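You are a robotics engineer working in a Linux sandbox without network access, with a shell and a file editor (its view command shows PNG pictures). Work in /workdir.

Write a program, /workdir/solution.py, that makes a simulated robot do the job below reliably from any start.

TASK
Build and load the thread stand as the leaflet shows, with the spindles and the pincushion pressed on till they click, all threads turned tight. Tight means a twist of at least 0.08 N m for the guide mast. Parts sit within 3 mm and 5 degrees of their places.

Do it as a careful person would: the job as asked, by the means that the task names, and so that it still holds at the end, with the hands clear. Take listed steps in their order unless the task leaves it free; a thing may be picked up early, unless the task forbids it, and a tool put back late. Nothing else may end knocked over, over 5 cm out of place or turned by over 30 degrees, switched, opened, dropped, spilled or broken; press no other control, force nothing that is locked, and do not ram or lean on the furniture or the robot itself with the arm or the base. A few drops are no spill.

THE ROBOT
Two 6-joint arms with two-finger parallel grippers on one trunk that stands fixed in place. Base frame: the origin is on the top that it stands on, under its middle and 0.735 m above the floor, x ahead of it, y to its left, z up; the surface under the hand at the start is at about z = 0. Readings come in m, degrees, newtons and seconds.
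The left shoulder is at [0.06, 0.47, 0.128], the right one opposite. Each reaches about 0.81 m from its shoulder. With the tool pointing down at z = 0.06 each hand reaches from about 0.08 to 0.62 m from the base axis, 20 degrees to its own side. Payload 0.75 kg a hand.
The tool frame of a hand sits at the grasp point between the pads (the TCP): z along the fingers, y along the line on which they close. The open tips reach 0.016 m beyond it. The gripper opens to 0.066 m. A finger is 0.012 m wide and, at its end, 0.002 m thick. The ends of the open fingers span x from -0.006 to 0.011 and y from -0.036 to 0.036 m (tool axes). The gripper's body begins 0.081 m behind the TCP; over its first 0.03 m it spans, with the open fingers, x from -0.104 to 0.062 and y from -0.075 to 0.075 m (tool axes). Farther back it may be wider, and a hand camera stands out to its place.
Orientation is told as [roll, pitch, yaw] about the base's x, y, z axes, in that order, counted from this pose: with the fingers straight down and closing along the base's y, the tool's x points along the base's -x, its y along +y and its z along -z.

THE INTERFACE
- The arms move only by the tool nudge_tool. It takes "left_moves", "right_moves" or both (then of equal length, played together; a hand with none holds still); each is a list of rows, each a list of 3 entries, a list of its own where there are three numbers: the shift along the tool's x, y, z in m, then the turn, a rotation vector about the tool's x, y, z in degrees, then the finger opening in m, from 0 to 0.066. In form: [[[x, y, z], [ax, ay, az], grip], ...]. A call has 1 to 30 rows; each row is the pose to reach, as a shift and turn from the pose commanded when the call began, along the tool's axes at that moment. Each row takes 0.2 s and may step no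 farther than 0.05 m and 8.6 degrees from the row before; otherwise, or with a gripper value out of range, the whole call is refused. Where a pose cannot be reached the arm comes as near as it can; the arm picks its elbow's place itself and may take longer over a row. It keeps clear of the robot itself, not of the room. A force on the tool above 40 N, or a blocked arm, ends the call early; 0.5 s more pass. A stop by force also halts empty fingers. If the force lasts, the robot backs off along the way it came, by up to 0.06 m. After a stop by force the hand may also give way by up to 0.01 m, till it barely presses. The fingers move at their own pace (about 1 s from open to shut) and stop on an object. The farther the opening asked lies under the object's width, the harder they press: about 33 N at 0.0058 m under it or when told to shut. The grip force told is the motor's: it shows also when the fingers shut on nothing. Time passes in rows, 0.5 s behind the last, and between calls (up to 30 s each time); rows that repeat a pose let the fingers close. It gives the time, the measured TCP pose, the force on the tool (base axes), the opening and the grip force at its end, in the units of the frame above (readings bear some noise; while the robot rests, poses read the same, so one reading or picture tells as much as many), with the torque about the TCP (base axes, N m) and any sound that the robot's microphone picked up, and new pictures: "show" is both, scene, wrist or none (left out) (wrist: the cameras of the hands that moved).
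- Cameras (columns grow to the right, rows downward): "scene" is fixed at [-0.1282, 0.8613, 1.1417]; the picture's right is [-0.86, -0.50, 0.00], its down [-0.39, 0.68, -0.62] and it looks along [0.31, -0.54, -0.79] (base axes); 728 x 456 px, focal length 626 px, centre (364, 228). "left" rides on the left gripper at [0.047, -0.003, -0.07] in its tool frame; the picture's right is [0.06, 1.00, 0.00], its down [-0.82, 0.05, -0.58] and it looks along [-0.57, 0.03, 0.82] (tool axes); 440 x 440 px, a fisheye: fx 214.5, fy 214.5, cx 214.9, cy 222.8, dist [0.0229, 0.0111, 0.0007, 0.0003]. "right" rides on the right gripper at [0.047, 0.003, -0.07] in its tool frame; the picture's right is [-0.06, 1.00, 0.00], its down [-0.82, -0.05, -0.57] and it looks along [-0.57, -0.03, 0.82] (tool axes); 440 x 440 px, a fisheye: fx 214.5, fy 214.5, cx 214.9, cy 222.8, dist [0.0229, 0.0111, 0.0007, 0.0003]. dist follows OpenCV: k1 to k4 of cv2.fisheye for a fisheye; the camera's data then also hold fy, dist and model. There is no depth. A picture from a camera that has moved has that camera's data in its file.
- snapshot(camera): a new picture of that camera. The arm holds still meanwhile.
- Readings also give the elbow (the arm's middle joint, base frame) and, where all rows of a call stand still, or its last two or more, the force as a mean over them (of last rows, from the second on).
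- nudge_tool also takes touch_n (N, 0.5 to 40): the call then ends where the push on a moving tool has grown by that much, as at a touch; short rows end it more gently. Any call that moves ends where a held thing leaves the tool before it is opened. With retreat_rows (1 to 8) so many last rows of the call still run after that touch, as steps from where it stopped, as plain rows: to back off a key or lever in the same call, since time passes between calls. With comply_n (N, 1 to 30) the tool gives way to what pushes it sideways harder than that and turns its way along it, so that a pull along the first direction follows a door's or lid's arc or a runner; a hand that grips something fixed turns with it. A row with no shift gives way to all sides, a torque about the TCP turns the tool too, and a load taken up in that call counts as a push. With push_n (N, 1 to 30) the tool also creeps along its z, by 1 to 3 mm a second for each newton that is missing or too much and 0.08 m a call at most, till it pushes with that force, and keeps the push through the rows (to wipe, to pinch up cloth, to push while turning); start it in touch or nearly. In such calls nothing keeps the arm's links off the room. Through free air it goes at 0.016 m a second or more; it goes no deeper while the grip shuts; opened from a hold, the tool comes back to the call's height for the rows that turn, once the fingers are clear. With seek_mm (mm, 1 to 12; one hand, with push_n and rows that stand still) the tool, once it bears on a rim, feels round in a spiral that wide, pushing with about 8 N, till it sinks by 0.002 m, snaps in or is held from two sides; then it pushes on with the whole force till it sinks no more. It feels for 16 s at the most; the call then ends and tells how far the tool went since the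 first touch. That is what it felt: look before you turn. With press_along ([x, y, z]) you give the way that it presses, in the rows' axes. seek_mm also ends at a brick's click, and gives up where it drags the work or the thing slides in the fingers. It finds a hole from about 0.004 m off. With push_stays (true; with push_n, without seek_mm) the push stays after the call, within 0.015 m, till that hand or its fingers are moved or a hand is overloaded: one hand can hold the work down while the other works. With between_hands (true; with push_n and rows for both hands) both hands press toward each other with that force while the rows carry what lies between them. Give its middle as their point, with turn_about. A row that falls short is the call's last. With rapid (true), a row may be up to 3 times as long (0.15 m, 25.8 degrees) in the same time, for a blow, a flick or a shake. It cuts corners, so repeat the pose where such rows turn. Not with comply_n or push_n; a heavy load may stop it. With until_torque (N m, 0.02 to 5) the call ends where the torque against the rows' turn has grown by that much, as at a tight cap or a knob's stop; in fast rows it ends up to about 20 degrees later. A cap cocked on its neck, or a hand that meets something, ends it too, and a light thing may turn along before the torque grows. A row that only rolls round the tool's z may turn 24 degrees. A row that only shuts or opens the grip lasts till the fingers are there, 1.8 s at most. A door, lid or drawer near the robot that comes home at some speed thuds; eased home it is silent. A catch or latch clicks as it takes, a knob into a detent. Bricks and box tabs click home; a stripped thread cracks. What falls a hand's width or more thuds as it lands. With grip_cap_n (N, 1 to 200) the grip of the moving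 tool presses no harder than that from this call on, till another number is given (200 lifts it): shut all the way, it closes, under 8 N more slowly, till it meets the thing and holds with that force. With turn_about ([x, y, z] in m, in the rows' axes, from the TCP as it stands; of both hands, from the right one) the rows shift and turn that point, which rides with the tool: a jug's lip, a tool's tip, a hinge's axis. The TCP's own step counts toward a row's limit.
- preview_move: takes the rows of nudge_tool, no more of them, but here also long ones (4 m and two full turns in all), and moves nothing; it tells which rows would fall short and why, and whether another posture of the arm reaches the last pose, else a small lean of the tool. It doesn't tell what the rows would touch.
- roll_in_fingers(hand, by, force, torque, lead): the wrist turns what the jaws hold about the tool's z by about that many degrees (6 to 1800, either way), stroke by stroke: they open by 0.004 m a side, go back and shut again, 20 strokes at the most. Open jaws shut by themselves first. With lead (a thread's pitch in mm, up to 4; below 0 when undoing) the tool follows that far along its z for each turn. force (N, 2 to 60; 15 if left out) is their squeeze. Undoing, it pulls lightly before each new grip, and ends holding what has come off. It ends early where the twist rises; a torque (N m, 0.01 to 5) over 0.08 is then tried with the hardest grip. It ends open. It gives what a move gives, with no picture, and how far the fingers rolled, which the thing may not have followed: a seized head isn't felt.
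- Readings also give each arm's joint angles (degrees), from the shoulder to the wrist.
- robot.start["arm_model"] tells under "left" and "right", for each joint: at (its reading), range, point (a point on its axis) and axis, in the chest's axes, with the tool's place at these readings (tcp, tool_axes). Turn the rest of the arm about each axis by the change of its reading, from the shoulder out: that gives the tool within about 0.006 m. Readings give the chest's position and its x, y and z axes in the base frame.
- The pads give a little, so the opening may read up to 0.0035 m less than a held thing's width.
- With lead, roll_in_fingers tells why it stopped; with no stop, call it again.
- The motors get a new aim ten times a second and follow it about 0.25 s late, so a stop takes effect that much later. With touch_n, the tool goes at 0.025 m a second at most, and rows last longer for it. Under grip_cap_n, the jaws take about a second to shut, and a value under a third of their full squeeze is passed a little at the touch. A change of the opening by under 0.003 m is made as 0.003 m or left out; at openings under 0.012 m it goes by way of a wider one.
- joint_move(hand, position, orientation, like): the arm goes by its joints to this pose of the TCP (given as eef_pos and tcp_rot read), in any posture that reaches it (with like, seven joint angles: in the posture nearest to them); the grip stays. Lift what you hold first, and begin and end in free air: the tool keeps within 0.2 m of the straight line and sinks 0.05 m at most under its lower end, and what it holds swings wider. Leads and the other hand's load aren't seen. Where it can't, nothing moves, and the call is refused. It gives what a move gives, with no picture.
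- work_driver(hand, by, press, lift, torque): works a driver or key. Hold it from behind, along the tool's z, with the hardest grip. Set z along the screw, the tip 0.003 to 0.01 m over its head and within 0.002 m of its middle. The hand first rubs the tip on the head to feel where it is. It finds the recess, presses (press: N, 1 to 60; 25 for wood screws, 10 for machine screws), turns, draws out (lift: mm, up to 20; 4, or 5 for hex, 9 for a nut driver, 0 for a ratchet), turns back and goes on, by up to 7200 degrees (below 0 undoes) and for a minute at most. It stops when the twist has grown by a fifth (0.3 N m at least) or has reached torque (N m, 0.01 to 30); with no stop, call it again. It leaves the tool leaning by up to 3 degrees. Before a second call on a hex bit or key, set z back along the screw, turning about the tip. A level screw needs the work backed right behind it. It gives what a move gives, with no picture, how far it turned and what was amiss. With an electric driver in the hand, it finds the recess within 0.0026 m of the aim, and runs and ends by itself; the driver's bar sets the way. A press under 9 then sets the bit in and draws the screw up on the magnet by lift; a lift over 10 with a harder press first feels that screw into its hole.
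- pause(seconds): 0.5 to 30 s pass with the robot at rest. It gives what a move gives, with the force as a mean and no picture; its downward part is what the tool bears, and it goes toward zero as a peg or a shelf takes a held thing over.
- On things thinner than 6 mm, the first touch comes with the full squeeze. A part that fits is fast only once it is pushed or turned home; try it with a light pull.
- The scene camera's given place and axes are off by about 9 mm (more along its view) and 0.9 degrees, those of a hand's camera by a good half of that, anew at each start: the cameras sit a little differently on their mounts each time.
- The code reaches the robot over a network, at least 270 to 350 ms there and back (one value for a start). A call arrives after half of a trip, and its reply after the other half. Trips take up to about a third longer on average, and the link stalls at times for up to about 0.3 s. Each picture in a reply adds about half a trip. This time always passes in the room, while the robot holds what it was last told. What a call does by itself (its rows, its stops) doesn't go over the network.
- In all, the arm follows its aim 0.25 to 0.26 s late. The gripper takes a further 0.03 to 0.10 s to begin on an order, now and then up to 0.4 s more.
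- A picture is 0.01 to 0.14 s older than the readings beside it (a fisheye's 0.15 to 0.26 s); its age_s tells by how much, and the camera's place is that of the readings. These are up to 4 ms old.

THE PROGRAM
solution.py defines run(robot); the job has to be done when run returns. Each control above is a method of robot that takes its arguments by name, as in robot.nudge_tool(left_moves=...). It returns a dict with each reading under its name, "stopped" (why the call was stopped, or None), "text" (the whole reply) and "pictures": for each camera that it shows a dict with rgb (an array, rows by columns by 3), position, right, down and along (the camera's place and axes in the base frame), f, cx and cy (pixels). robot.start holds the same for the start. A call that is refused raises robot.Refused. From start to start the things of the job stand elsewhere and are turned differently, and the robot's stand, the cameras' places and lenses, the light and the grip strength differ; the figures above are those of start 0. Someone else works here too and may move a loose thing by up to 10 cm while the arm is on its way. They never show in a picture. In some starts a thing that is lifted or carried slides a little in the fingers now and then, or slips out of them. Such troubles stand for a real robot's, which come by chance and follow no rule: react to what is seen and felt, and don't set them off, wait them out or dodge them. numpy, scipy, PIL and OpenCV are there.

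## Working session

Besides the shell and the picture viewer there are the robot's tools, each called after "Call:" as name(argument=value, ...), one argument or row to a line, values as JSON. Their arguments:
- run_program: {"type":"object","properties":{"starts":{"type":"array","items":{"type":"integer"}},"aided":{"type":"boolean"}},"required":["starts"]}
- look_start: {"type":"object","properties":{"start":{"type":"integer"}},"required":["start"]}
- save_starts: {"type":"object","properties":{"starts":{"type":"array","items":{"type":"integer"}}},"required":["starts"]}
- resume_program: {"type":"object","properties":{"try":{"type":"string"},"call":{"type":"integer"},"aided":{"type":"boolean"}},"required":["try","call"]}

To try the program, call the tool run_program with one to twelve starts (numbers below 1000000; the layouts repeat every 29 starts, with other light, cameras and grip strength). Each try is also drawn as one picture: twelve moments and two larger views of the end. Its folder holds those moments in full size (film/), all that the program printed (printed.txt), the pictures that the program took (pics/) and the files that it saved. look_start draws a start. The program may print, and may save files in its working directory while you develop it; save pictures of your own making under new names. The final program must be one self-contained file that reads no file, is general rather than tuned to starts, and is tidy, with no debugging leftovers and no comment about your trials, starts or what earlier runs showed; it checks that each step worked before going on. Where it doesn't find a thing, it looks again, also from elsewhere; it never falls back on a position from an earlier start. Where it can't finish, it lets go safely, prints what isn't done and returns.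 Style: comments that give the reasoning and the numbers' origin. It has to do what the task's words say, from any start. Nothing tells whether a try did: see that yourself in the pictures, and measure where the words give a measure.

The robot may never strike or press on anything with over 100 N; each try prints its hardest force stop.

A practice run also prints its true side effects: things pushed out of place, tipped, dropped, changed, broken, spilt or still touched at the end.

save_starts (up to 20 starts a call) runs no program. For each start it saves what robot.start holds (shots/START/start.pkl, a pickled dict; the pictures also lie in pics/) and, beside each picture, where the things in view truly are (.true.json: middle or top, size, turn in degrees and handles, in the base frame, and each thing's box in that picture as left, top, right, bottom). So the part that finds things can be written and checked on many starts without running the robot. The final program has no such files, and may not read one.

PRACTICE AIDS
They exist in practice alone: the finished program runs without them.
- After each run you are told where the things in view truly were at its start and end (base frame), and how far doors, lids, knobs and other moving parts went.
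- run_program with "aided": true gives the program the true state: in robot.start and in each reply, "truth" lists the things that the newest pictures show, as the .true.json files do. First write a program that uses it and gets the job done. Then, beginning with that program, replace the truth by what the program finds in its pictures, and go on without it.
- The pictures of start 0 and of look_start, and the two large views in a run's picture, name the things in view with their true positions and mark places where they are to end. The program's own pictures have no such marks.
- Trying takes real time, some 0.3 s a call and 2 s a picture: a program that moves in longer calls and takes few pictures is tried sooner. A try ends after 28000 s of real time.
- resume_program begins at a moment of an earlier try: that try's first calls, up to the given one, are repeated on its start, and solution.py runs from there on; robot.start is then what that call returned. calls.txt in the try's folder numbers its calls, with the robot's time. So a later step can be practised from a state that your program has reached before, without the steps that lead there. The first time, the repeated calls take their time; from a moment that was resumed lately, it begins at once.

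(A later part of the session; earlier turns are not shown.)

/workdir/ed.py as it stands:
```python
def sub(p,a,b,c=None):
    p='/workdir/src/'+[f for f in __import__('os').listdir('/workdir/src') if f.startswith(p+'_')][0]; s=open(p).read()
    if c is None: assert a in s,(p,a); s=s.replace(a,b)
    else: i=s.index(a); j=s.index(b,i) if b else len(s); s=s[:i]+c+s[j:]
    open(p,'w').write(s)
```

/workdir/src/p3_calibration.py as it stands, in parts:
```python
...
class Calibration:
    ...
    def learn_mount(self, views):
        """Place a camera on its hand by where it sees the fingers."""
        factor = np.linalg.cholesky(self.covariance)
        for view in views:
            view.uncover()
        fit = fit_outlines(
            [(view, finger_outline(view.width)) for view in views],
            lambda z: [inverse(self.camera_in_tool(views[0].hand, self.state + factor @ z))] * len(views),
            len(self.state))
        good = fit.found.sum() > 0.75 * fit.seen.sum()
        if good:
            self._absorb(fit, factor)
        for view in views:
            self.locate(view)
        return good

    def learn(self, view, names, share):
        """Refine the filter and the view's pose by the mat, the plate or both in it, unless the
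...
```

```bash
cd /workdir && python3 - <<'E'
from ed import sub
sub('p9','''                for view in views:
                    self.learn(view, 0.75)
''','''                if any([self.learn(view, 0.75) for view in views]):  # once one view has fixed it, the others need show less
                    for view in [view for view in views if not view.shows_plate]:
                        self.learn(view)
''')
E
ls runs | tail -20; cat dryall.sh; cat dry.py
```

```text
022_start3
022_start4
023_start4
024_start4
025_start3
025_start4
026_start3
026_start4
026_start7
026_start8
027_start3
027_start4
028_start4
029_start4
030_start0
030_start1
030_start3
030_start4
030_start7
030_start8
cd /workdir; A=(); B=(); i=0; for n in "$@"; do if ((i++%2)); then A+=($n); else B+=($n); fi; done
timeout 570 python3 dry.py ${A[@]} > /tmp/d1.txt 2>&1 & timeout 570 python3 dry.py ${B[@]} > /tmp/d2.txt 2>&1; wait
cat /tmp/d1.txt /tmp/d2.txt | sed 's/calls.*rows [0-9]* //; s/[lr][0-2]\.[0-9]\/[0-9.]* \?/./g' | cut -c1-260
from dev import *
import dev
dev.PLAY=np.zeros(6); dev.STIFFNESS=STIFFNESS*100; Arm.command=lambda s,j,sl:forward(s.hand,j)
F=pickle.load(open('/workdir/found.pkl','rb'))
class Fake:
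    def __init__(s,n):
        s.start=pickle.load(open(f'/workdir/shots/{n}/start.pkl','rb')); s.T={h:posture(h,*REST) for h in SIDE}; s.w={h:.066 for h in SIDE}; s.rows=0; s.calls=0; s.log=[]; s.held={}
        s.start.update(s.reply())
    def reply(s):
        r={'stopped':None}
        for h,T in s.T.items(): r.update({h+'_eef_pos':T[:3,3],h+'_tcp_rot':Rotation.from_matrix(T[:3,:3]@TOOL_DOWN).as_euler('xyz',True),h+'_width':s.w[h],h+'_ft_force':[0,0,0]})
        return r
    def nudge_tool(s,**k):
        s.calls+=1
        for h in SIDE:
            R=k.get(h+'_moves')
            if R:
                P=[np.eye(4)]+[from_twist(np.r_[r[0],np.array(r[1])*DEG]) for r in R]; s.rows+=len(R)
                for a,b in zip(P,P[1:]):
                    t=to_twist(inverse(a)@b); assert norm(t[:3])<.05 and norm(t[3:])<8.6*DEG,t
                s.T[h]=s.T[h]@P[-1]; s.w[h]=max(R[-1][2],s.held.get(h,.005))
        return dict(s.reply(),heard=None)
    def roll_in_fingers(s,**k): s.w[k['hand']]=.066; return dict(s.reply(),stopped='twist')
    def note(s,*a):
        s.log.append(a)
        if os.environ.get('V') and a[0] in os.environ['V'].split(','): print('   ',*a)
class Dry(Builder):
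    def see(s,arm): return None
    def sight(s,arm,t):
        if 90*DEG<t.tilt<120*DEG: t.pose=s.scene.rested(t.kind,t.middle[:2],about_z(np.arctan2(*t.pose[1::-1,2]))@about_y(t.kind.rests[0]))
    def sight_load(s,*a,**k): return True
    def shifted_in_hand(s,*a): return False
    def press(s,arm,n,*a): s.done.add(n)
    def sight_plate(s,*a): pass
    def confirm(s,*a): pass
    def screw(s,arm,n): s.robot.held.pop(arm.hand,0); arm.set_grip(.022); s.done.add(n); s.lift(arm,.07)
    def pick(s,m): s.robot.held[m.hand]=m.thing.kind.width; return Builder.pick(s,m)
    def let_go(s,arm,*a): s.robot.held.pop(arm.hand,0); return Builder.let_go(s,arm,*a)
    def recover(s,*a): raise RuntimeError('trouble')
def setup(n):
    b=Dry(Fake(n)); T=truth0(n); sc=b.scene; cal=b.calibration; by=lambda k:[t for t in T if t['name']==k]
    m=np.array([t['centre'] for t in by('guide mast')]); my=.05 if m[:,1].max()>.39 else 0 if m[:,1].max()>.34 else -.05
    cal.doubt('mat',.01,.01,(.38,my,-np.pi/2)); p=by('thread stand base')[0]; cal.doubt('plate',.01,.01,(*p['centre'][:2],p['yaw']*DEG))
    sc.things+=[Thing(EASEL,sc.mat@pose((0,MAT_HALF[1]+.029,-MAT_TOP),turn(-30*DEG*EX))@pose((.02,0,0))),sc.plate]; sc.update()
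    def add(k,t):
        H=list(sc.lying(k,t['centre'][:2],t.get('yaw',0)*DEG)); sc.things.append(Thing(k,min(H,key=lambda h:abs(angle_between(h[0][:3,2],UP)/DEG-t['tilt']))[0]))
    for t in by('cone holder'): add(HOLDER,t)
    rng=np.random.default_rng(n)
    for K,name in((CONES,'quilting thread cone'),(BOBBINS,'large metal bobbin')):
        for i,t in zip(rng.permutation(3),by(name)): add(K[i],t)
    add(BAR,by('thread guide bar')[0])
    if n in F: sc.things.append(Thing(CUSHION,dict(F[n])['pincushion']))
    else: add(CUSHION,dict(centre=(.159,.078),tilt=180) if n==18 else dict(centre=(.265,-.2),tilt=0))
    R=Thing(RACK,flat_pose(*m.mean(0)[:2],np.pi/2,MAT_TOP)); sc.things.append(R)
    for k,x in RACK_SLOTS: t=Thing(k,None); t.carrier,t.seat=R,pose((x,0,RACK_FLOOR)); sc.things.append(t)
    sc.update(); return b
if __name__=='__main__':
  for n in map(int,sys.argv[1:]):
    t0=time.time(); b=setup(n)
    try: b.build(); res='ok'
    except RuntimeError: res='FAIL at %d'%len(b.done)
    L=b.robot.log
    print(n,res,'%.0fs'%(time.time()-t0),'calls',b.robot.calls,'rows',b.robot.rows,'|',*[' %s %.0f %s %.1f;'%(a[1].round(),a[2],[x[:4] for x in a[3]],a[4]) for a in L if a[0]=='slide to'],'aside',' '.join(''.join(w[:2] for w in a[1].split())+a[2][0]+a[5] for a in L if a[0]=='aside'),'| cost',' '.join(a[2][0]+a[3] for a in L if a[0]=='fetch' and a[2]),flush=True)
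```

```bash
cd /workdir && ./dryall.sh 0 1 2 3 4 5 6 7 8 9 10 11 12 13 14
```

```text
bash: ./dryall.sh: Permission denied
```

```bash
cd /workdir && ./dryall.sh 15 16 17 18 19 20 21 22 23 24 25 26 27 28
```

```text
bash: ./dryall.sh: Permission denied
```

```bash
cd /workdir && cat src/p7_planning.py
```

```text
# ----------------------------------------------------------------------------
# Planning: which poses suit an arm, and how far the hand keeps from things.
# ----------------------------------------------------------------------------
HAND_BODY = np.vstack([solid.points(0.018) for solid in HAND.solids[:-1]])
# A finger's cross-section at some z: x from and to, y (outward from the pad's face) from and to.
FINGER_SECTIONS = np.array([(-72, -20, 20, 5, 29), (-55, -27, 29, 5, 29), (-40, -22, 24, 4, 26), (16, -3, 9, 0, 2)])
FINGER = MM * np.array([(x, y, z) for z in (16, 12, 7, 1, -6, -14, -23, -33, -44, -55, -68)
                        for section in [[np.interp(z, FINGER_SECTIONS[:, 0], c) for c in FINGER_SECTIONS.T[1:]]]
                        for x in np.linspace(*section[:2], 3 if z > 0 else 5) for y in section[2:]])
LOOSE_TOP = 0.095  # over the tallest loose part, a cone on the mat
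NEAR = 0.04  # what is farther off than this is of no concern
Bulk = namedtuple("Bulk", "points margins")


def bulk(opening=None, load=None):
    """Points on the hand, with its fingers if an opening is given, and on what it holds.
    Their margins allow for the gaps between them and for the errors of calibration."""
    parts = [(HAND_BODY, np.full(len(HAND_BODY), 0.008))]
    if opening is not None:
        parts += [((FINGER + opening / 2 * EY) * [1, side, 1], 0.002 + 0.04 * (0.016 - FINGER[:, 2])) for side in (1, -1)]
    if load is not None:
        parts += [(apply(load.in_hand, load.kind.points), np.full(len(load.kind.points), 0.003))]
    return Bulk(*map(np.concatenate, zip(*parts)))


def placed(tools, body):
    """The points of a bulk at each of these tool poses."""
    tools = np.asarray(tools)
    return body.points @ tools[:, :3, :3].transpose(0, 2, 1) + tools[:, None, :3, 3]


def lowest(tools, body):
    return placed(tools, body)[..., 2].min(1)


def clearance(scene, tools, body, things):
    """For each tool pose, how far the hand stays from the things and from the ground."""
    points = placed(tools, body)
    margins = np.broadcast_to(body.margins, points.shape[:2])
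    # A fingertip may all but graze the ground or the plate, so a gap to them counts fourfold.
    level_margins = 2.2 * (margins - 0.002)
    gaps = np.minimum(4 * (points[..., 2] - scene.ground(points) - level_margins), NEAR)
    gaps = np.minimum(gaps, scene.off_walls(points) - margins)
    for thing in things:
        corners = thing.points
        low, high = corners.min(0) - NEAR, corners.max(0) + NEAR
        near = points[..., 2] < high[2]
        near[near] = ((points[near] > low) & (points[near] < high)).all(1)
        local = apply(inverse(thing.pose), points[near])
        for solid in thing.kind.solids if len(local) else ():
            distance = solid.distance(local)
            gap = 4 * (distance - level_margins[near]) if solid is PLATE.solids[0] else distance - margins[near]
            gaps[near] = np.minimum(gaps[near], gap)
    return gaps.min(1)


# From the shoulder to the wrist. The stretched arm has 0.606 m, but the nearer it comes to that,
# the farther the play of its joints throws the tool.
FINE_SPAN, FULL_SPAN = 0.572, 0.59
# Farther back than this, the right upper arm meets the wall behind it.
SHOULDER_LIMIT = {"left": -35 * DEG, "right": -12 * DEG}


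def strain(hand, tool, limit=FULL_SPAN):
    """How ill a pose suits the arm: 0 at best, about 1 near a limit, infinite beyond it."""
    span = norm(tool[:3, 3] - HAND_LENGTH * tool[:3, 2] - SHOULDER[hand])
    if span > limit:
        return np.inf
    _, shoulder, _, roll, pitch, spin = joints_for(hand, tool) / DEG
    if shoulder * DEG < SHOULDER_LIMIT[hand] or not 22 < pitch < 119 or abs(spin) > 165 or abs(roll) > 100:
        return np.inf
    return ((max(0, span - 0.5) / 0.065) ** 2 + (max(0, 45 - pitch) / 25) ** 2 + (min(0, shoulder + 5) / 30) ** 2
            + 0.5 * (roll / 80) ** 2 + 0.3 * (spin / 165) ** 2)


def crowding(gap):
    """The cost of a clearance: 0 from 12 mm on, infinite under 0."""
    return np.where(gap < 0, np.inf, 2 * np.maximum(0, 1 - gap / 0.012) ** 2)


def holding(height, lean, pad=PAD):
    """The tool's pose in the frame of a part that it holds at this height and lean."""
    return pose(height * UP, tool_axes(0, lean)) @ pose(-pad)


def best_station(scene, hand, tools, opening, rise, things, thing=None, limit=FULL_SPAN):
    """Of these tool poses, the one that the hand can best come down to from rise m above,
    as (cost, index). Only the hand's body has to keep off the thing that it is about."""
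    costs = np.array([strain(hand, tool, limit) if tool[2, 2] < -0.45 else np.inf for tool in tools])
    for index in np.flatnonzero(np.isfinite(costs)):
        lean = angle_between(tools[index][:3, 2], -UP)
        costs[index] += 0.3 * strain(hand, shifted(tools[index], rise * UP)) + (lean / (50 * DEG)) ** 2
        if scene.retries > 1:  # each further try favours another side to come from
            costs[index] += 0.4 * (1 + np.cos(2 * yaw_of(tools[index]) + 2.4 * scene.retries))
    gaps = np.full(len(tools), NEAR)
    for height in np.linspace(0, rise, int(rise / 0.035) + 2):
        live = np.flatnonzero(np.isfinite(costs) & (gaps >= 0))
        if len(live):
            raised = pose(height * UP) @ np.asarray(tools)[live]
            gaps[live] = np.minimum(gaps[live], clearance(scene, raised, bulk(opening), things))
            if thing is not None and height == 0:
                gaps[live] = np.minimum(gaps[live], clearance(scene, raised, bulk(), [thing]))
    costs += crowding(gaps)
    return costs.min(), int(costs.argmin())


def within_reach(hand, tool):
    """The pose, drawn toward the shoulder or pushed from it as far as the arm needs, or None."""
    outward = unit((tool[:3, 3] - SHOULDER[hand]) * [1, 1, 0])
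    trials = (shifted(tool, shift * outward) for shift in sorted(np.linspace(-0.2, 0.2, 21), key=abs))
    return next((trial for trial in trials if strain(hand, trial) < np.inf), None)


def swing(hand, a, b):
    """Rows from a to b along which every joint turns evenly."""
    first, last = joints_for(hand, a), joints_for(hand, b)
    rough = [forward(hand, q) for q in np.linspace(first, last, 9)]
    twists = np.array([to_twist(inverse(p) @ q) for p, q in zip(rough, rough[1:])])
    count = 8 * max(np.linalg.norm(twists[:, :3], axis=1).max() / ROW_SHIFT,
                    np.linalg.norm(twists[:, 3:], axis=1).max() / ROW_TURN)
    return [forward(hand, q) for q in np.linspace(first, last, int(count) + 2)[1:-1]] + [b]


def route(scene, arm, goal, things):
    """Rows to a pose in free air: up, across and down. They keep 0.03 m from all things where
    they can, as the arm cuts corners, and over the cones' height, as things may have been moved."""
    start, body = arm.tool, bulk(max(arm.grip, arm.width), arm.load)
    allowed = min(0.005, clearance(scene, [start, goal], body, things).min() - 0.002)

    def cost_of(path):
        gaps = clearance(scene, path, body, things)
        return 0.02 * len(path) + (np.maximum(0, 1 - gaps / 0.03) ** 2).sum() if gaps.min() >= allowed else np.inf

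    def way_out(end, height, shifts):
        """The best straight way from an end of the route up to a height: (cost, its upper end)."""
        if end[2, 3] >= height and len(shifts) == 1:
            return 0.0, end
        tops = [within_reach(arm.hand, shifted(end, [*shift, max(0, height - end[2, 3])])) for shift in shifts]
        return min(((cost_of(between(end, top, 0.02)), top) for top in tops if top is not None),
                   key=lambda option: option[0], default=(np.inf, None))

    best = (np.inf, None)
    slanted = [0.08 * about_z(angle)[:2, 0] for angle in DEG * np.arange(0, 360, 45)]
    for shifts in ([(0, 0)], slanted):
        for height in np.arange(min(start[2, 3], goal[2, 3]), 0.42, 0.035) if best[0] > 5 else ():
            (rising, up), (sinking, over) = way_out(start, height, shifts), way_out(goal, height, shifts)
            if rising + sinking < best[0]:
                across = swing(arm.hand, up, over)
                cost = rising + sinking + cost_of(across) + 0.3 * np.clip((LOOSE_TOP - lowest(across, body)) / 0.03, 0, 1).sum()
                if cost < best[0]:
                    best = cost, (between(start, up, 0.02, ROW_TURN) + [up] if up is not start else []) + across + (
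                        [over] + between(over, goal, 0.015, ROW_TURN) if over is not goal else [])
    if best[1] is None:
        raise Trouble(f"the {arm.hand} hand has no free way")
    return best[1]


def viewpoint(scene, hand, point, earlier):
    """A pose from which the hand sees a point well and from elsewhere than the earlier views,
    as (cost, pose). It stays over the cones' height."""
    tools = [pose(point, tool_axes(yaw, lean)) @ pose((aside, 0, -distance))
             for yaw in DEG * np.arange(0, 360, 20) for lean in DEG * np.array([-40, -20, 0, 20])
             for distance in (0.14, 0.2) for aside in (0.0, 0.07)]
    tools = [tool for tool in tools if strain(hand, tool) < np.inf]
    if not tools:
        return np.inf, None
    eyes = (tools @ scene.calibration.camera_in_tool(hand))[:, :3, 3]
    rays = np.linspace(point + 0.04 * unit(eyes - point), eyes, 30, axis=1)
    costs = (np.array([0.5 * strain(hand, tool) for tool in tools]) + 5 * np.linalg.norm(eyes - point, axis=1)
             + 3 * (1 - unit(eyes - point)[:, 2])
             + crowding(np.minimum(clearance(scene, tools, bulk(OPEN), scene.things) - 0.015,
                                   lowest(tools, bulk(OPEN)) - LOOSE_TOP)))
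    for thing in scene.things:
        costs += thing.distance(rays).min(1) < 0.012
    for view in earlier:
        costs += 2 * np.maximum(0, 1 - np.linalg.norm(eyes - view.camera[:3, 3], axis=1) / 0.12)
    return costs.min(), tools[costs.argmin()]


def backdrops(scene, arm):
    """Poses, the best first, at which the camera sees the foot of what the hand holds against bare table."""
    foot, body = arm.load.in_hand[:3, 3], bulk(arm.width, arm.load)
    eye = scene.calibration.camera_in_tool(arm.hand)[:3, 3]
    spots = np.mgrid[0.1:0.72:0.04, -0.5:0.62:0.04, 0:1].reshape(3, -1).T
    bare = ((abs(apply(inverse(scene.mat), spots)[:, :2]) - MAT_HALF).max(1) > 0.025) & (scene.on_table(spots) > 0.05)
    spots = spots[bare & (np.min([thing.distance(spots) for thing in scene.things], 0) > 0.03)]
    options = []
    for spot, yaw in itertools.product(spots, DEG * np.arange(-90, 91, 30)):
        rotation = about_z(yaw) @ arm.tool[:3, :3]
        ray = rotation @ (foot - eye)
        tool = pose(spot + ray * (LOOSE_TOP + 0.01) / min(ray[2], -0.01) - rotation @ foot, rotation)
        options.append((0.5 * strain(arm.hand, tool) + 5 * norm(tool[:3, 3] - arm.tool[:3, 3]) + 0.3 * abs(yaw), spot, tool))
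    for cost, spot, tool in sorted(options, key=lambda option: option[0]):
        ray = np.linspace(spot, apply(tool, foot), 12)
        if (np.isfinite(cost) and min(thing.distance(ray).min() for thing in scene.things) > 0.02
                and clearance(scene, [tool], body, scene.things)[0] > 0.025):
            yield tool


def spun(kind, where):
    """The poses of a part that can't be told from this one."""
    return where @ np.array([pose(rotation=about_z(angle)) for angle in DEG * np.arange(0, 360, 10 if kind.round else 180)])


def turned_like(kind, where, hold, tool):
    """The tool's pose at this hold on a part, spun round it to be most like another pose."""
    rest = where[:3, :3].T @ tool[:3, :3] @ hold[:3, :3].T
    angle = np.arctan2(rest[1, 0] - rest[0, 1], rest[0, 0] + rest[1, 1])
    return where @ pose(rotation=about_z(angle if kind.round else np.pi * round(angle / np.pi))) @ hold


PICK_GAP, RELEASE_GAP = 0.015, 0.009  # by how much the fingers open beyond a part's width
# where: the part's pose; rise: from how high it comes down; limit: of the arm's span there
Goal = namedtuple("Goal", "where rise limit")
Move = namedtuple("Move", "cost hand thing hold goal")
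NO_MOVE = Move(np.inf, None, None, None, None)


def pick_rise(thing):
    return 0.053 if thing.kind is MAST else 0.075


def pick_opening(thing):
    across = thing.kind.width if thing.tilt < 50 * DEG else 2 * thing.kind.radius
    return min(OPEN, across + PICK_GAP)


def pick_station(scene, hand, thing, hold):
    tools = spun(thing.kind, thing.pose) @ hold
    cost, index = best_station(scene, hand, tools, pick_opening(thing), pick_rise(thing), scene.without(thing), thing)
    return cost, tools[index]


def place_station(scene, hand, thing, hold, goal):
    tools = spun(thing.kind, goal.where) @ hold
    cost, index = best_station(scene, hand, tools, thing.kind.width + RELEASE_GAP, goal.rise,
                               scene.without(thing), limit=goal.limit)
    return cost, tools[index]


def holds_of(kind, leans):
    # A mast is screwed on by rolling the wrist, so it has to lie on the wrist's axis.
    return [(3.0 * (kind is MAST and lean != 0), holding(kind.grip, lean * DEG, PAD * [0, 1, 1] if kind is MAST else PAD))
            for lean in leans]


def best_move(scene, thing, goals, penalties=None):
    """The hand, the hold and the goal with which a part is best taken and put down."""
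    picks, best = [], NO_MOVE
    leans = range(-50, 51, 10) if thing.tilt < 50 * DEG else range(-150, 151, 5)
    for hand, (cost, hold) in itertools.product(SIDE, holds_of(thing.kind, leans)):
        cost += pick_station(scene, hand, thing, hold)[0]
        picks += [(cost, hand, hold)] * bool(np.isfinite(cost))
    picks.sort(key=lambda pick: pick[0])
    for goal, penalty in zip(goals, penalties or [0] * len(goals)):
        for cost, hand, hold in picks:
            if cost + penalty < best.cost - 0.3:
                cost += penalty + place_station(scene, hand, thing, hold, goal)[0]
                best = Move(cost, hand, thing, hold, goal) if cost < best.cost else best
    return best


def discomfort(hand, xy):
    """0 in the ring round a shoulder in which its hand works best, 1 at 0.07 m outside of it."""
    return (np.maximum(0, abs(np.linalg.norm(xy - SHOULDER[hand][:2], axis=-1) - 0.39) - 0.09) / 0.07) ** 2


def free_spots(scene, thing, tilt, hands, keep_out):
    """Level places with room round them that these hands reach, as goals and their penalties."""
    kind, others, found = thing.kind, scene.without(thing) + list(keep_out), []
    grid = np.mgrid[0.12:0.53:0.02, -0.44:0.58:0.02].reshape(2, -1).T
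    grid = grid[sum(discomfort(hand, grid) for hand in hands) < 6]
    for yaw in DEG * np.arange(0, 360 if tilt else 1 if kind.round else 180, 30 if tilt else 15):
        rotation = about_z(yaw) @ about_y(tilt)
        outline = cv2.convexHull(np.float32((kind.points - kind.middle) @ rotation[:2].T))[:, 0]
        rim = np.vstack([np.linspace(a, b, int(norm(b - a) / 0.02) + 1, False) for a, b in zip(outline, np.roll(outline, 1, 0))])
        points = np.dstack([grid[:, None] + rim + 0.008 * unit(rim), np.full((len(grid), len(rim)), 0.016)])
        floor = scene.ground(points)
        room = np.min([other.distance(points).min(1) for other in others], 0)
        costs = (sum(discomfort(hand, grid) for hand in hands) + 3 * np.maximum(0, 1 - room / 0.055) ** 2
                 + 1.5 * np.linalg.norm(grid - thing.middle[:2], axis=1) + (floor[:, 0] == 0) * (2 if kind is HOLDER else 0.3))
        usable = (np.ptp(floor, axis=1) == 0) & (room > 0.008) & (scene.on_table(points).min(1) > 0.06)
        found += [(costs[i], grid[i], rotation) for i in np.flatnonzero(usable)]
    chosen = []
    for cost, xy, rotation in sorted(found, key=lambda spot: spot[0]):
        if len(chosen) < 16 and all(norm(xy - other) > 0.03 or other_rotation is not rotation for _, other, other_rotation in chosen):
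            chosen.append((cost, xy, rotation))
    return [Goal(scene.rested(kind, xy, rotation), 0.06, FULL_SPAN) for _, xy, rotation in chosen], [cost for cost, _, _ in chosen]


# ----------------------------------------------------------------------------
# Where the base should stand. A mast can be screwed on only with the hand straight
# down, and only the left hand reaches the rack, so both studs have to be near it.
# ----------------------------------------------------------------------------
MOUNTS = np.array([*STUDS, PEG, *HOLES, *PINS])
PLATE_RIM = Solid(PLATE_HALF / MM, 10, 10).points(0.02)
# What two hands can pinch to slide the base: a place on it, the pads' height and the width.
HANDLES = [(pin, 0.0105, 0.005) for pin in PINS[::2]] + [(stud, 0.0085, 0.006) for stud in STUDS] + [(PEG, 0.0085, 0.008)]
Slide = namedtuple("Slide", "path grips blockers")


def awkwardness(scene, where):
    """Under 1 where the whole job can be done with the base at this pose."""
    reach = np.linalg.norm(apply(where, MOUNTS)[:, :2] - SHOULDER["left"][:2], axis=1)
    inset = (MAT_HALF - abs(apply(inverse(scene.mat) @ where, MOUNTS)[:, :2])).min()
    room = min(thing.distance(apply(where, PLATE_RIM)).min() for thing in scene.all(RACK) + scene.all(EASEL))
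    return ((max(0, reach[:2].max() - 0.49) / 0.025) ** 2 + (max(0, reach.max() - 0.52) / 0.04) ** 2
            + (max(0, 0.29 - reach.min()) / 0.05) ** 2 + (max(0, 0.006 - inset) / 0.008) ** 2
            + (max(0, 0.05 - room) / 0.03) ** 2)


def plate_path(start, end, count):
    turned = wrap(yaw_of(end) - yaw_of(start))
    return [flat_pose(*(start[:2, 3] + part * (end[:2, 3] - start[:2, 3])), yaw_of(start) + part * turned, MAT_TOP)
            for part in np.linspace(0, 1, count)]


def in_the_way(scene, path):
    """The things that the base would touch along a path, or stand too near to at its end."""
    found, back = [], np.array([inverse(where) for where in path])
    for thing in scene.things:
        if thing.kind is not PLATE and thing.carrier is None and norm(thing.middle - path[0][:3, 3]) < 0.7:
            points = thing.points
            points = points[points[:, 2] < 0.06][::2]
            local = np.einsum("pij,nj->pni", back[:, :2, :3], points) + back[:, None, :2, 3]
            gaps = np.linalg.norm(np.maximum(abs(local) - PLATE_HALF, 0), axis=-1).min(1)
            if gaps.min() < min(0.012, gaps[0] - 0.002) or gaps[-1] < 0.025:
                found.append(thing)
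    return found


def best_slide(scene):
    """The slide that brings the base to a good place with the least turning and clearing."""
    start, options = scene.plate.pose, []
    for x, y, yaw in itertools.product(np.arange(0.24, 0.42, 0.012), np.arange(0.0, 0.32, 0.016), DEG * np.arange(0, 360, 15)):
        end, turned = flat_pose(x, y, yaw, MAT_TOP), abs(wrap(yaw - yaw_of(start)))
        if turned < 110 * DEG and np.linalg.norm(apply(end, STUDS)[:, :2] - SHOULDER["left"][:2], axis=1).max() < 0.56:
            options.append((4 * awkwardness(scene, end) + 1.5 * turned + 5 * norm(end[:3, 3] - start[:3, 3]), end))
    ranked = []
    for cost, end in sorted(options, key=lambda option: option[0])[:300]:
        path = plate_path(start, end, 7)
        blockers = in_the_way(scene, path)
        if not any(thing.kind in (RACK, EASEL, POST, FOOT) for thing in blockers):
            ranked.append((cost + sum(1.0 if thing.kind.round else 1.5 for thing in blockers), path, blockers))
    best = (np.inf, None)
    for cost, path, blockers in sorted(ranked, key=lambda option: option[0])[:40]:
        if cost < best[0] - 1.5:
            effort, grips = best_grips(scene, path, scene.without(*blockers))
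            best = (cost + effort, Slide(path, grips, blockers)) if cost + effort < best[0] else best
    if best[1] is None:
        raise Trouble("the base can't be slid to where the left hand reaches both studs")
    return best[1]


def best_grips(scene, path, things):
    """For each hand a handle's width and the tool's pose in the plate's frame, such that both
    can follow the path; with the cost of that."""
    taken = [thing.seat[:2, 3] for thing in things if thing.carrier is scene.plate]
    riding = [thing for thing in things if scene.plate in (thing, thing.carrier)]
    standing, choices = [thing for thing in things if thing not in riding], {}
    for hand in SIDE:
        choices[hand] = []
        for place, height, width in HANDLES:
            if all(norm(place[:2] - xy) > 0.01 for xy in taken):
                holds = [pose(place, about_z(spin)) @ holding(height, lean) for spin in DEG * np.arange(0, 360, 30)
                         for lean in DEG * np.array([-15, 0, 15, 30])]
                costs = np.array([max(strain(hand, where @ hold) for where in path[::3]) + 1 + hold[2, 2] for hold in holds])
                for index in np.argsort(costs)[:6]:
                    if np.isfinite(costs[index]):
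                        tools, body = [where @ holds[index] for where in path], bulk(width + PICK_GAP)
                        gap = min(clearance(scene, tools, body, standing).min(), 0.006 + clearance(scene, tools[:1], body, riding)[0])
                        hover = max(strain(hand, shifted(tool, 0.06 * UP)) for tool in tools[::6])
                        choices[hand].append((costs[index] + crowding(gap) + 0.2 * hover, width, holds[index]))
    best = (np.inf, None)
    for left, right in itertools.product(choices["left"], choices["right"]):
        if left[0] + right[0] < best[0] and hands_apart([where @ left[2] for where in path[::3]], [where @ right[2] for where in path[::3]]):
            best = left[0] + right[0], {"left": left[1:], "right": right[1:]}
    return best


def hands_apart(lefts, rights):
    """The robot stops its hands about 0.15 m apart, and the arms must not cross."""
    for left, right in zip(lefts, rights):
        wrists = apply(left, -HAND_LENGTH * UP) - apply(right, -HAND_LENGTH * UP)
        if (norm(left[:3, 3] - right[:3, 3]) < 0.165 or norm(wrists) < 0.21 or wrists[1] < 0.08
                or Thing(HAND, right).distance(apply(left, HAND_BODY)).min() < 0.045):
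            return False
    return True
```

```bash
cd /workdir && chmod +x dryall.sh && bash dryall.sh 0 1 2 3 4 5 6 7 8 9 10 11 12 13 14
```

```text
1 ok 28s |  [300.  96.] 75 ['guid', 'pinc'] 0.1; aside gubal1.4 pir0.9 picor4.8 bebor1.2 pibor1.1 | cost .............r5.5/0.4 .l3.3/1.5 .
3 ok 30s |  [288. 176.] -90 ['cone', 'guid'] 0.0; aside cohol0.4 gubal1.5 becor1.5 blbor0.7 bebor1.0 pibor0.9 | cost ............l6.7/0.4 .r5.9/0.3 ...
5 ok 38s |  [324. 160.] 105 ['cone'] 0.0; aside cohol0.4 pir0.6 blcor1.2 becor0.9 picor1.3 blbor0.6 bebor0.9 pibor0.8 | cost ..l3.4/0.0 ........l4.8/0.0 ..l6.2/0.4 ....
7 ok 34s |  [264. 160.] -90 ['cone', 'guid'] 0.0; aside cohol0.3 gubal1.5 blcor1.4 becor1.4 blbor0.9 bebor0.8 pibor1.0 | cost ..........r4.6/0.0 ...r5.1/0.3 ...
9 ok 34s |  [264. 160.] -90 ['cone', 'guid'] 0.0; aside cohol0.5 gubal0.9 blcor1.5 becor1.6 blbor1.0 bebor1.0 pibor1.1 | cost ..........r4.1/0.0 ...r5.1/0.3 ...
11 ok 45s |  [300. 176.] -60 ['cone', 'guid'] 0.1; aside cohol0.8 gubal1.2 pir2.4 pil0.7 blcor1.3 becor0.9 blbor0.5 bebor0.6 pibor0.8 | cost ..........r3.8/0.0 ..l6.1/0.3 .r4.6/0.3 .r5.6/1.4 ..
pink cone: the right hand has no free way
13 FAIL at 11 22s |  [288. 176.] -90 ['cone', 'guid'] 0.0; aside cohol0.2 gubal1.6 blcor1.3 | cost ............
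Traceback (most recent call last):
  File "/workdir/src/p4_motion.py", line 158, in call
    reply = getattr(self.robot, name)(**arguments)
  File "/workdir/dry.py", line 20, in nudge_tool
    t=to_twist(inverse(a)@b); assert norm(t[:3])<.05 and norm(t[3:])<8.6*DEG,t
                                     ^^^^^^^^^^^^^^^^^^^^^^^^^^^^^^^^^^^^^^^
AssertionError: [ 0.01 -0.04 -0.02  0.03  0.34  0.23]

During handling of the above exception, another exception occurred:

Traceback (most recent call last):
  File "/workdir/dry.py", line 60, in <module>
    try: b.build(); res='ok'
         ~~~~~~~^^
  File "/workdir/src/p9_job.py", line 363, in build
    self.advance(number)
    ~~~~~~~~~~~~^^^^^^^^
  File "/workdir/src/p9_job.py", line 302, in advance
    arm = self.mount(number)
  File "/workdir/src/p9_job.py", line 223, in mount
    arm = next((arm for arm in self.arms.values() if arm.load), None) or self.fetch(step)
                                                                         ~~~~~~~~~~^^^^^^
  File "/workdir/src/p9_job.py", line 135, in fetch
    self.set_aside(min(things, key=lambda thing: thing.tilt), hand)
    ~~~~~~~~~~~~~~^^^^^^^^^^^^^^^^^^^^^^^^^^^^^^^^^^^^^^^^^^^^^^^^^
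  File "/workdir/src/p8_handling.py", line 410, in set_aside
    self.put_down(self.pick(move), move.goal)
    ~~~~~~~~~~~~~^^^^^^^^^^^^^^^^^^^^^^^^^^^^
  File "/workdir/src/p8_handling.py", line 381, in put_down
    self.settle(arm, tool, PAD, 0.006, 0.003) if last else self.move(arm, shifted(tool, 0.02 * UP), 0.009)
    ~~~~~~~~~~~^^^^^^^^^^^^^^^^^^^^^^^^^^^^^^
  File "/workdir/src/p8_handling.py", line 122, in settle
    return self.creep_down(arm, goal, point, depth, within)
           ~~~~~~~~~~~~~~~^^^^^^^^^^^^^^^^^^^^^^^^^^^^^^^^^
  File "/workdir/src/p8_handling.py", line 114, in creep_down
    self.check(arm, arm.creep(point, np.r_[gain * np.clip(miss[:2], -0.002, 0.002), -sink], gain * turned))
                    ~~~~~~~~~^^^^^^^^^^^^^^^^^^^^^^^^^^^^^^^^^^^^^^^^^^^^^^^^^^^^^^^^^^^^^^^^^^^^^^^^^^^^^
  File "/workdir/src/p4_motion.py", line 122, in creep
    return self.nudge([self._row(self.sent)])["stopped"]
           ~~~~~~~~~~^^^^^^^^^^^^^^^^^^^^^^^^
  File "/workdir/src/p4_motion.py", line 89, in nudge
    reply = self.rig.call("nudge_tool", **{self.hand + "_moves": rows}, **options)
  File "/workdir/src/p9_job.py", line 36, in call
    reply = super().call(name, **arguments)
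  File "/workdir/src/p4_motion.py", line 159, in call
    except self.robot.Refused as refusal:
           ^^^^^^^^^^^^^^^^^^
AttributeError: 'Fake' object has no attribute 'Refused'
```

```bash
cd /workdir && bash dryall.sh 15 16 17 18 19 20 21 22 23 24 25 26 27 28
```

```text
16 ok 24s |  [300. 144.] -30 [] 0.0; aside blbor1.0 | cost ............r3.4/0.3 ....
18 ok 44s |  [288. 176.] -90 ['guid'] 0.0; aside gubal1.8 pir2.4 pil0.5 blcor1.2 becor1.2 blbor0.9 bebor0.7 pibor0.8 | cost ..l3.2/0.0 ..........r6.1/0.3 ...
20 ok 32s |  [264. 160.] -90 ['guid'] 0.0; aside gubal1.8 blcor1.2 blbor0.7 bebor1.0 pibor0.8 | cost ............l4.7/0.4 .r5.1/0.3 .l8.8/1.4 ..
22 ok 30s |  [264. 160.] -90 [] 0.0; aside becor1.0 blbor0.8 bebor0.8 pibor1.0 | cost ..........r4.5/0.0 ..l6.1/0.4 .r5.1/0.3 ...
24 ok 34s |  [288. 176.] -90 ['guid'] 0.0; aside gubal1.6 blcor1.3 becor0.9 blbor0.9 bebor0.7 pibor1.0 | cost .............l5.6/0.3 ...
26 ok 30s |  [312. 144.] -15 ['guid'] 0.2; aside gubal1.4 pir2.4 | cost ..l3.2/0.3 ..........r3.0/0.3 r3.9/1.4 .
28 ok 32s |  [288. 176.] -90 [] 0.0; aside blcor1.3 becor1.8 blbor0.6 bebor0.9 pibor0.8 | cost ............l5.1/0.4 .r6.0/0.3 ...
15 ok 30s |  [276. 176.] -90 [] 0.0; aside blcor1.5 blbor1.0 bebor0.7 pibor0.8 | cost .............l4.4/0.3 .l8.4/1.5 ..
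17 ok 33s |  [324. 112.] -135 [] 1.6;  [300. 176.] -105 ['guid'] 0.0; aside gubal1.8 blcor1.1 becor1.2 blbor0.6 pibor0.9 | cost ............l5.1/0.3 ....
19 ok 34s |  [288. 160.] -105 ['cone', 'guid'] 0.0; aside cohol0.3 gubal1.6 blcor1.1 becor1.0 blbor0.8 bebor1.1 pibor1.0 | cost ..........l4.3/0.0 ..l4.6/0.3 .r6.6/0.3 ...
21 ok 32s |  [288. 176.] -90 ['cone', 'guid'] 0.0; aside cohol1.5 gubal1.2 becor1.3 blbor1.0 bebor0.9 pibor0.7 | cost .............r6.0/0.3 .l6.7/1.5 ..
23 ok 37s |  [264. 112.] 90 ['guid'] 0.0; aside gubal1.6 pir1.4 picor3.2 blbor1.5 bebor1.5 pibor1.4 | cost ..l3.5/0.0 .........l4.1/0.0 .r3.7/0.5 ..l6.7/1.2 l3.5/1.2 .
25 ok 35s |  [264. 160.] -90 ['guid'] 0.0; aside gubal1.7 blcor1.7 becor1.2 blbor0.9 bebor1.0 pibor0.8 | cost ..........r4.5/0.0 ...r5.1/0.3 .l8.6/1.4 ..
27 ok 33s |  [264. 144.] -90 ['cone'] 0.3; aside cohol0.9 blcor1.2 blbor0.9 bebor0.8 pibor1.0 | cost ............r7.6/0.4 .l4.5/0.3 ...
```

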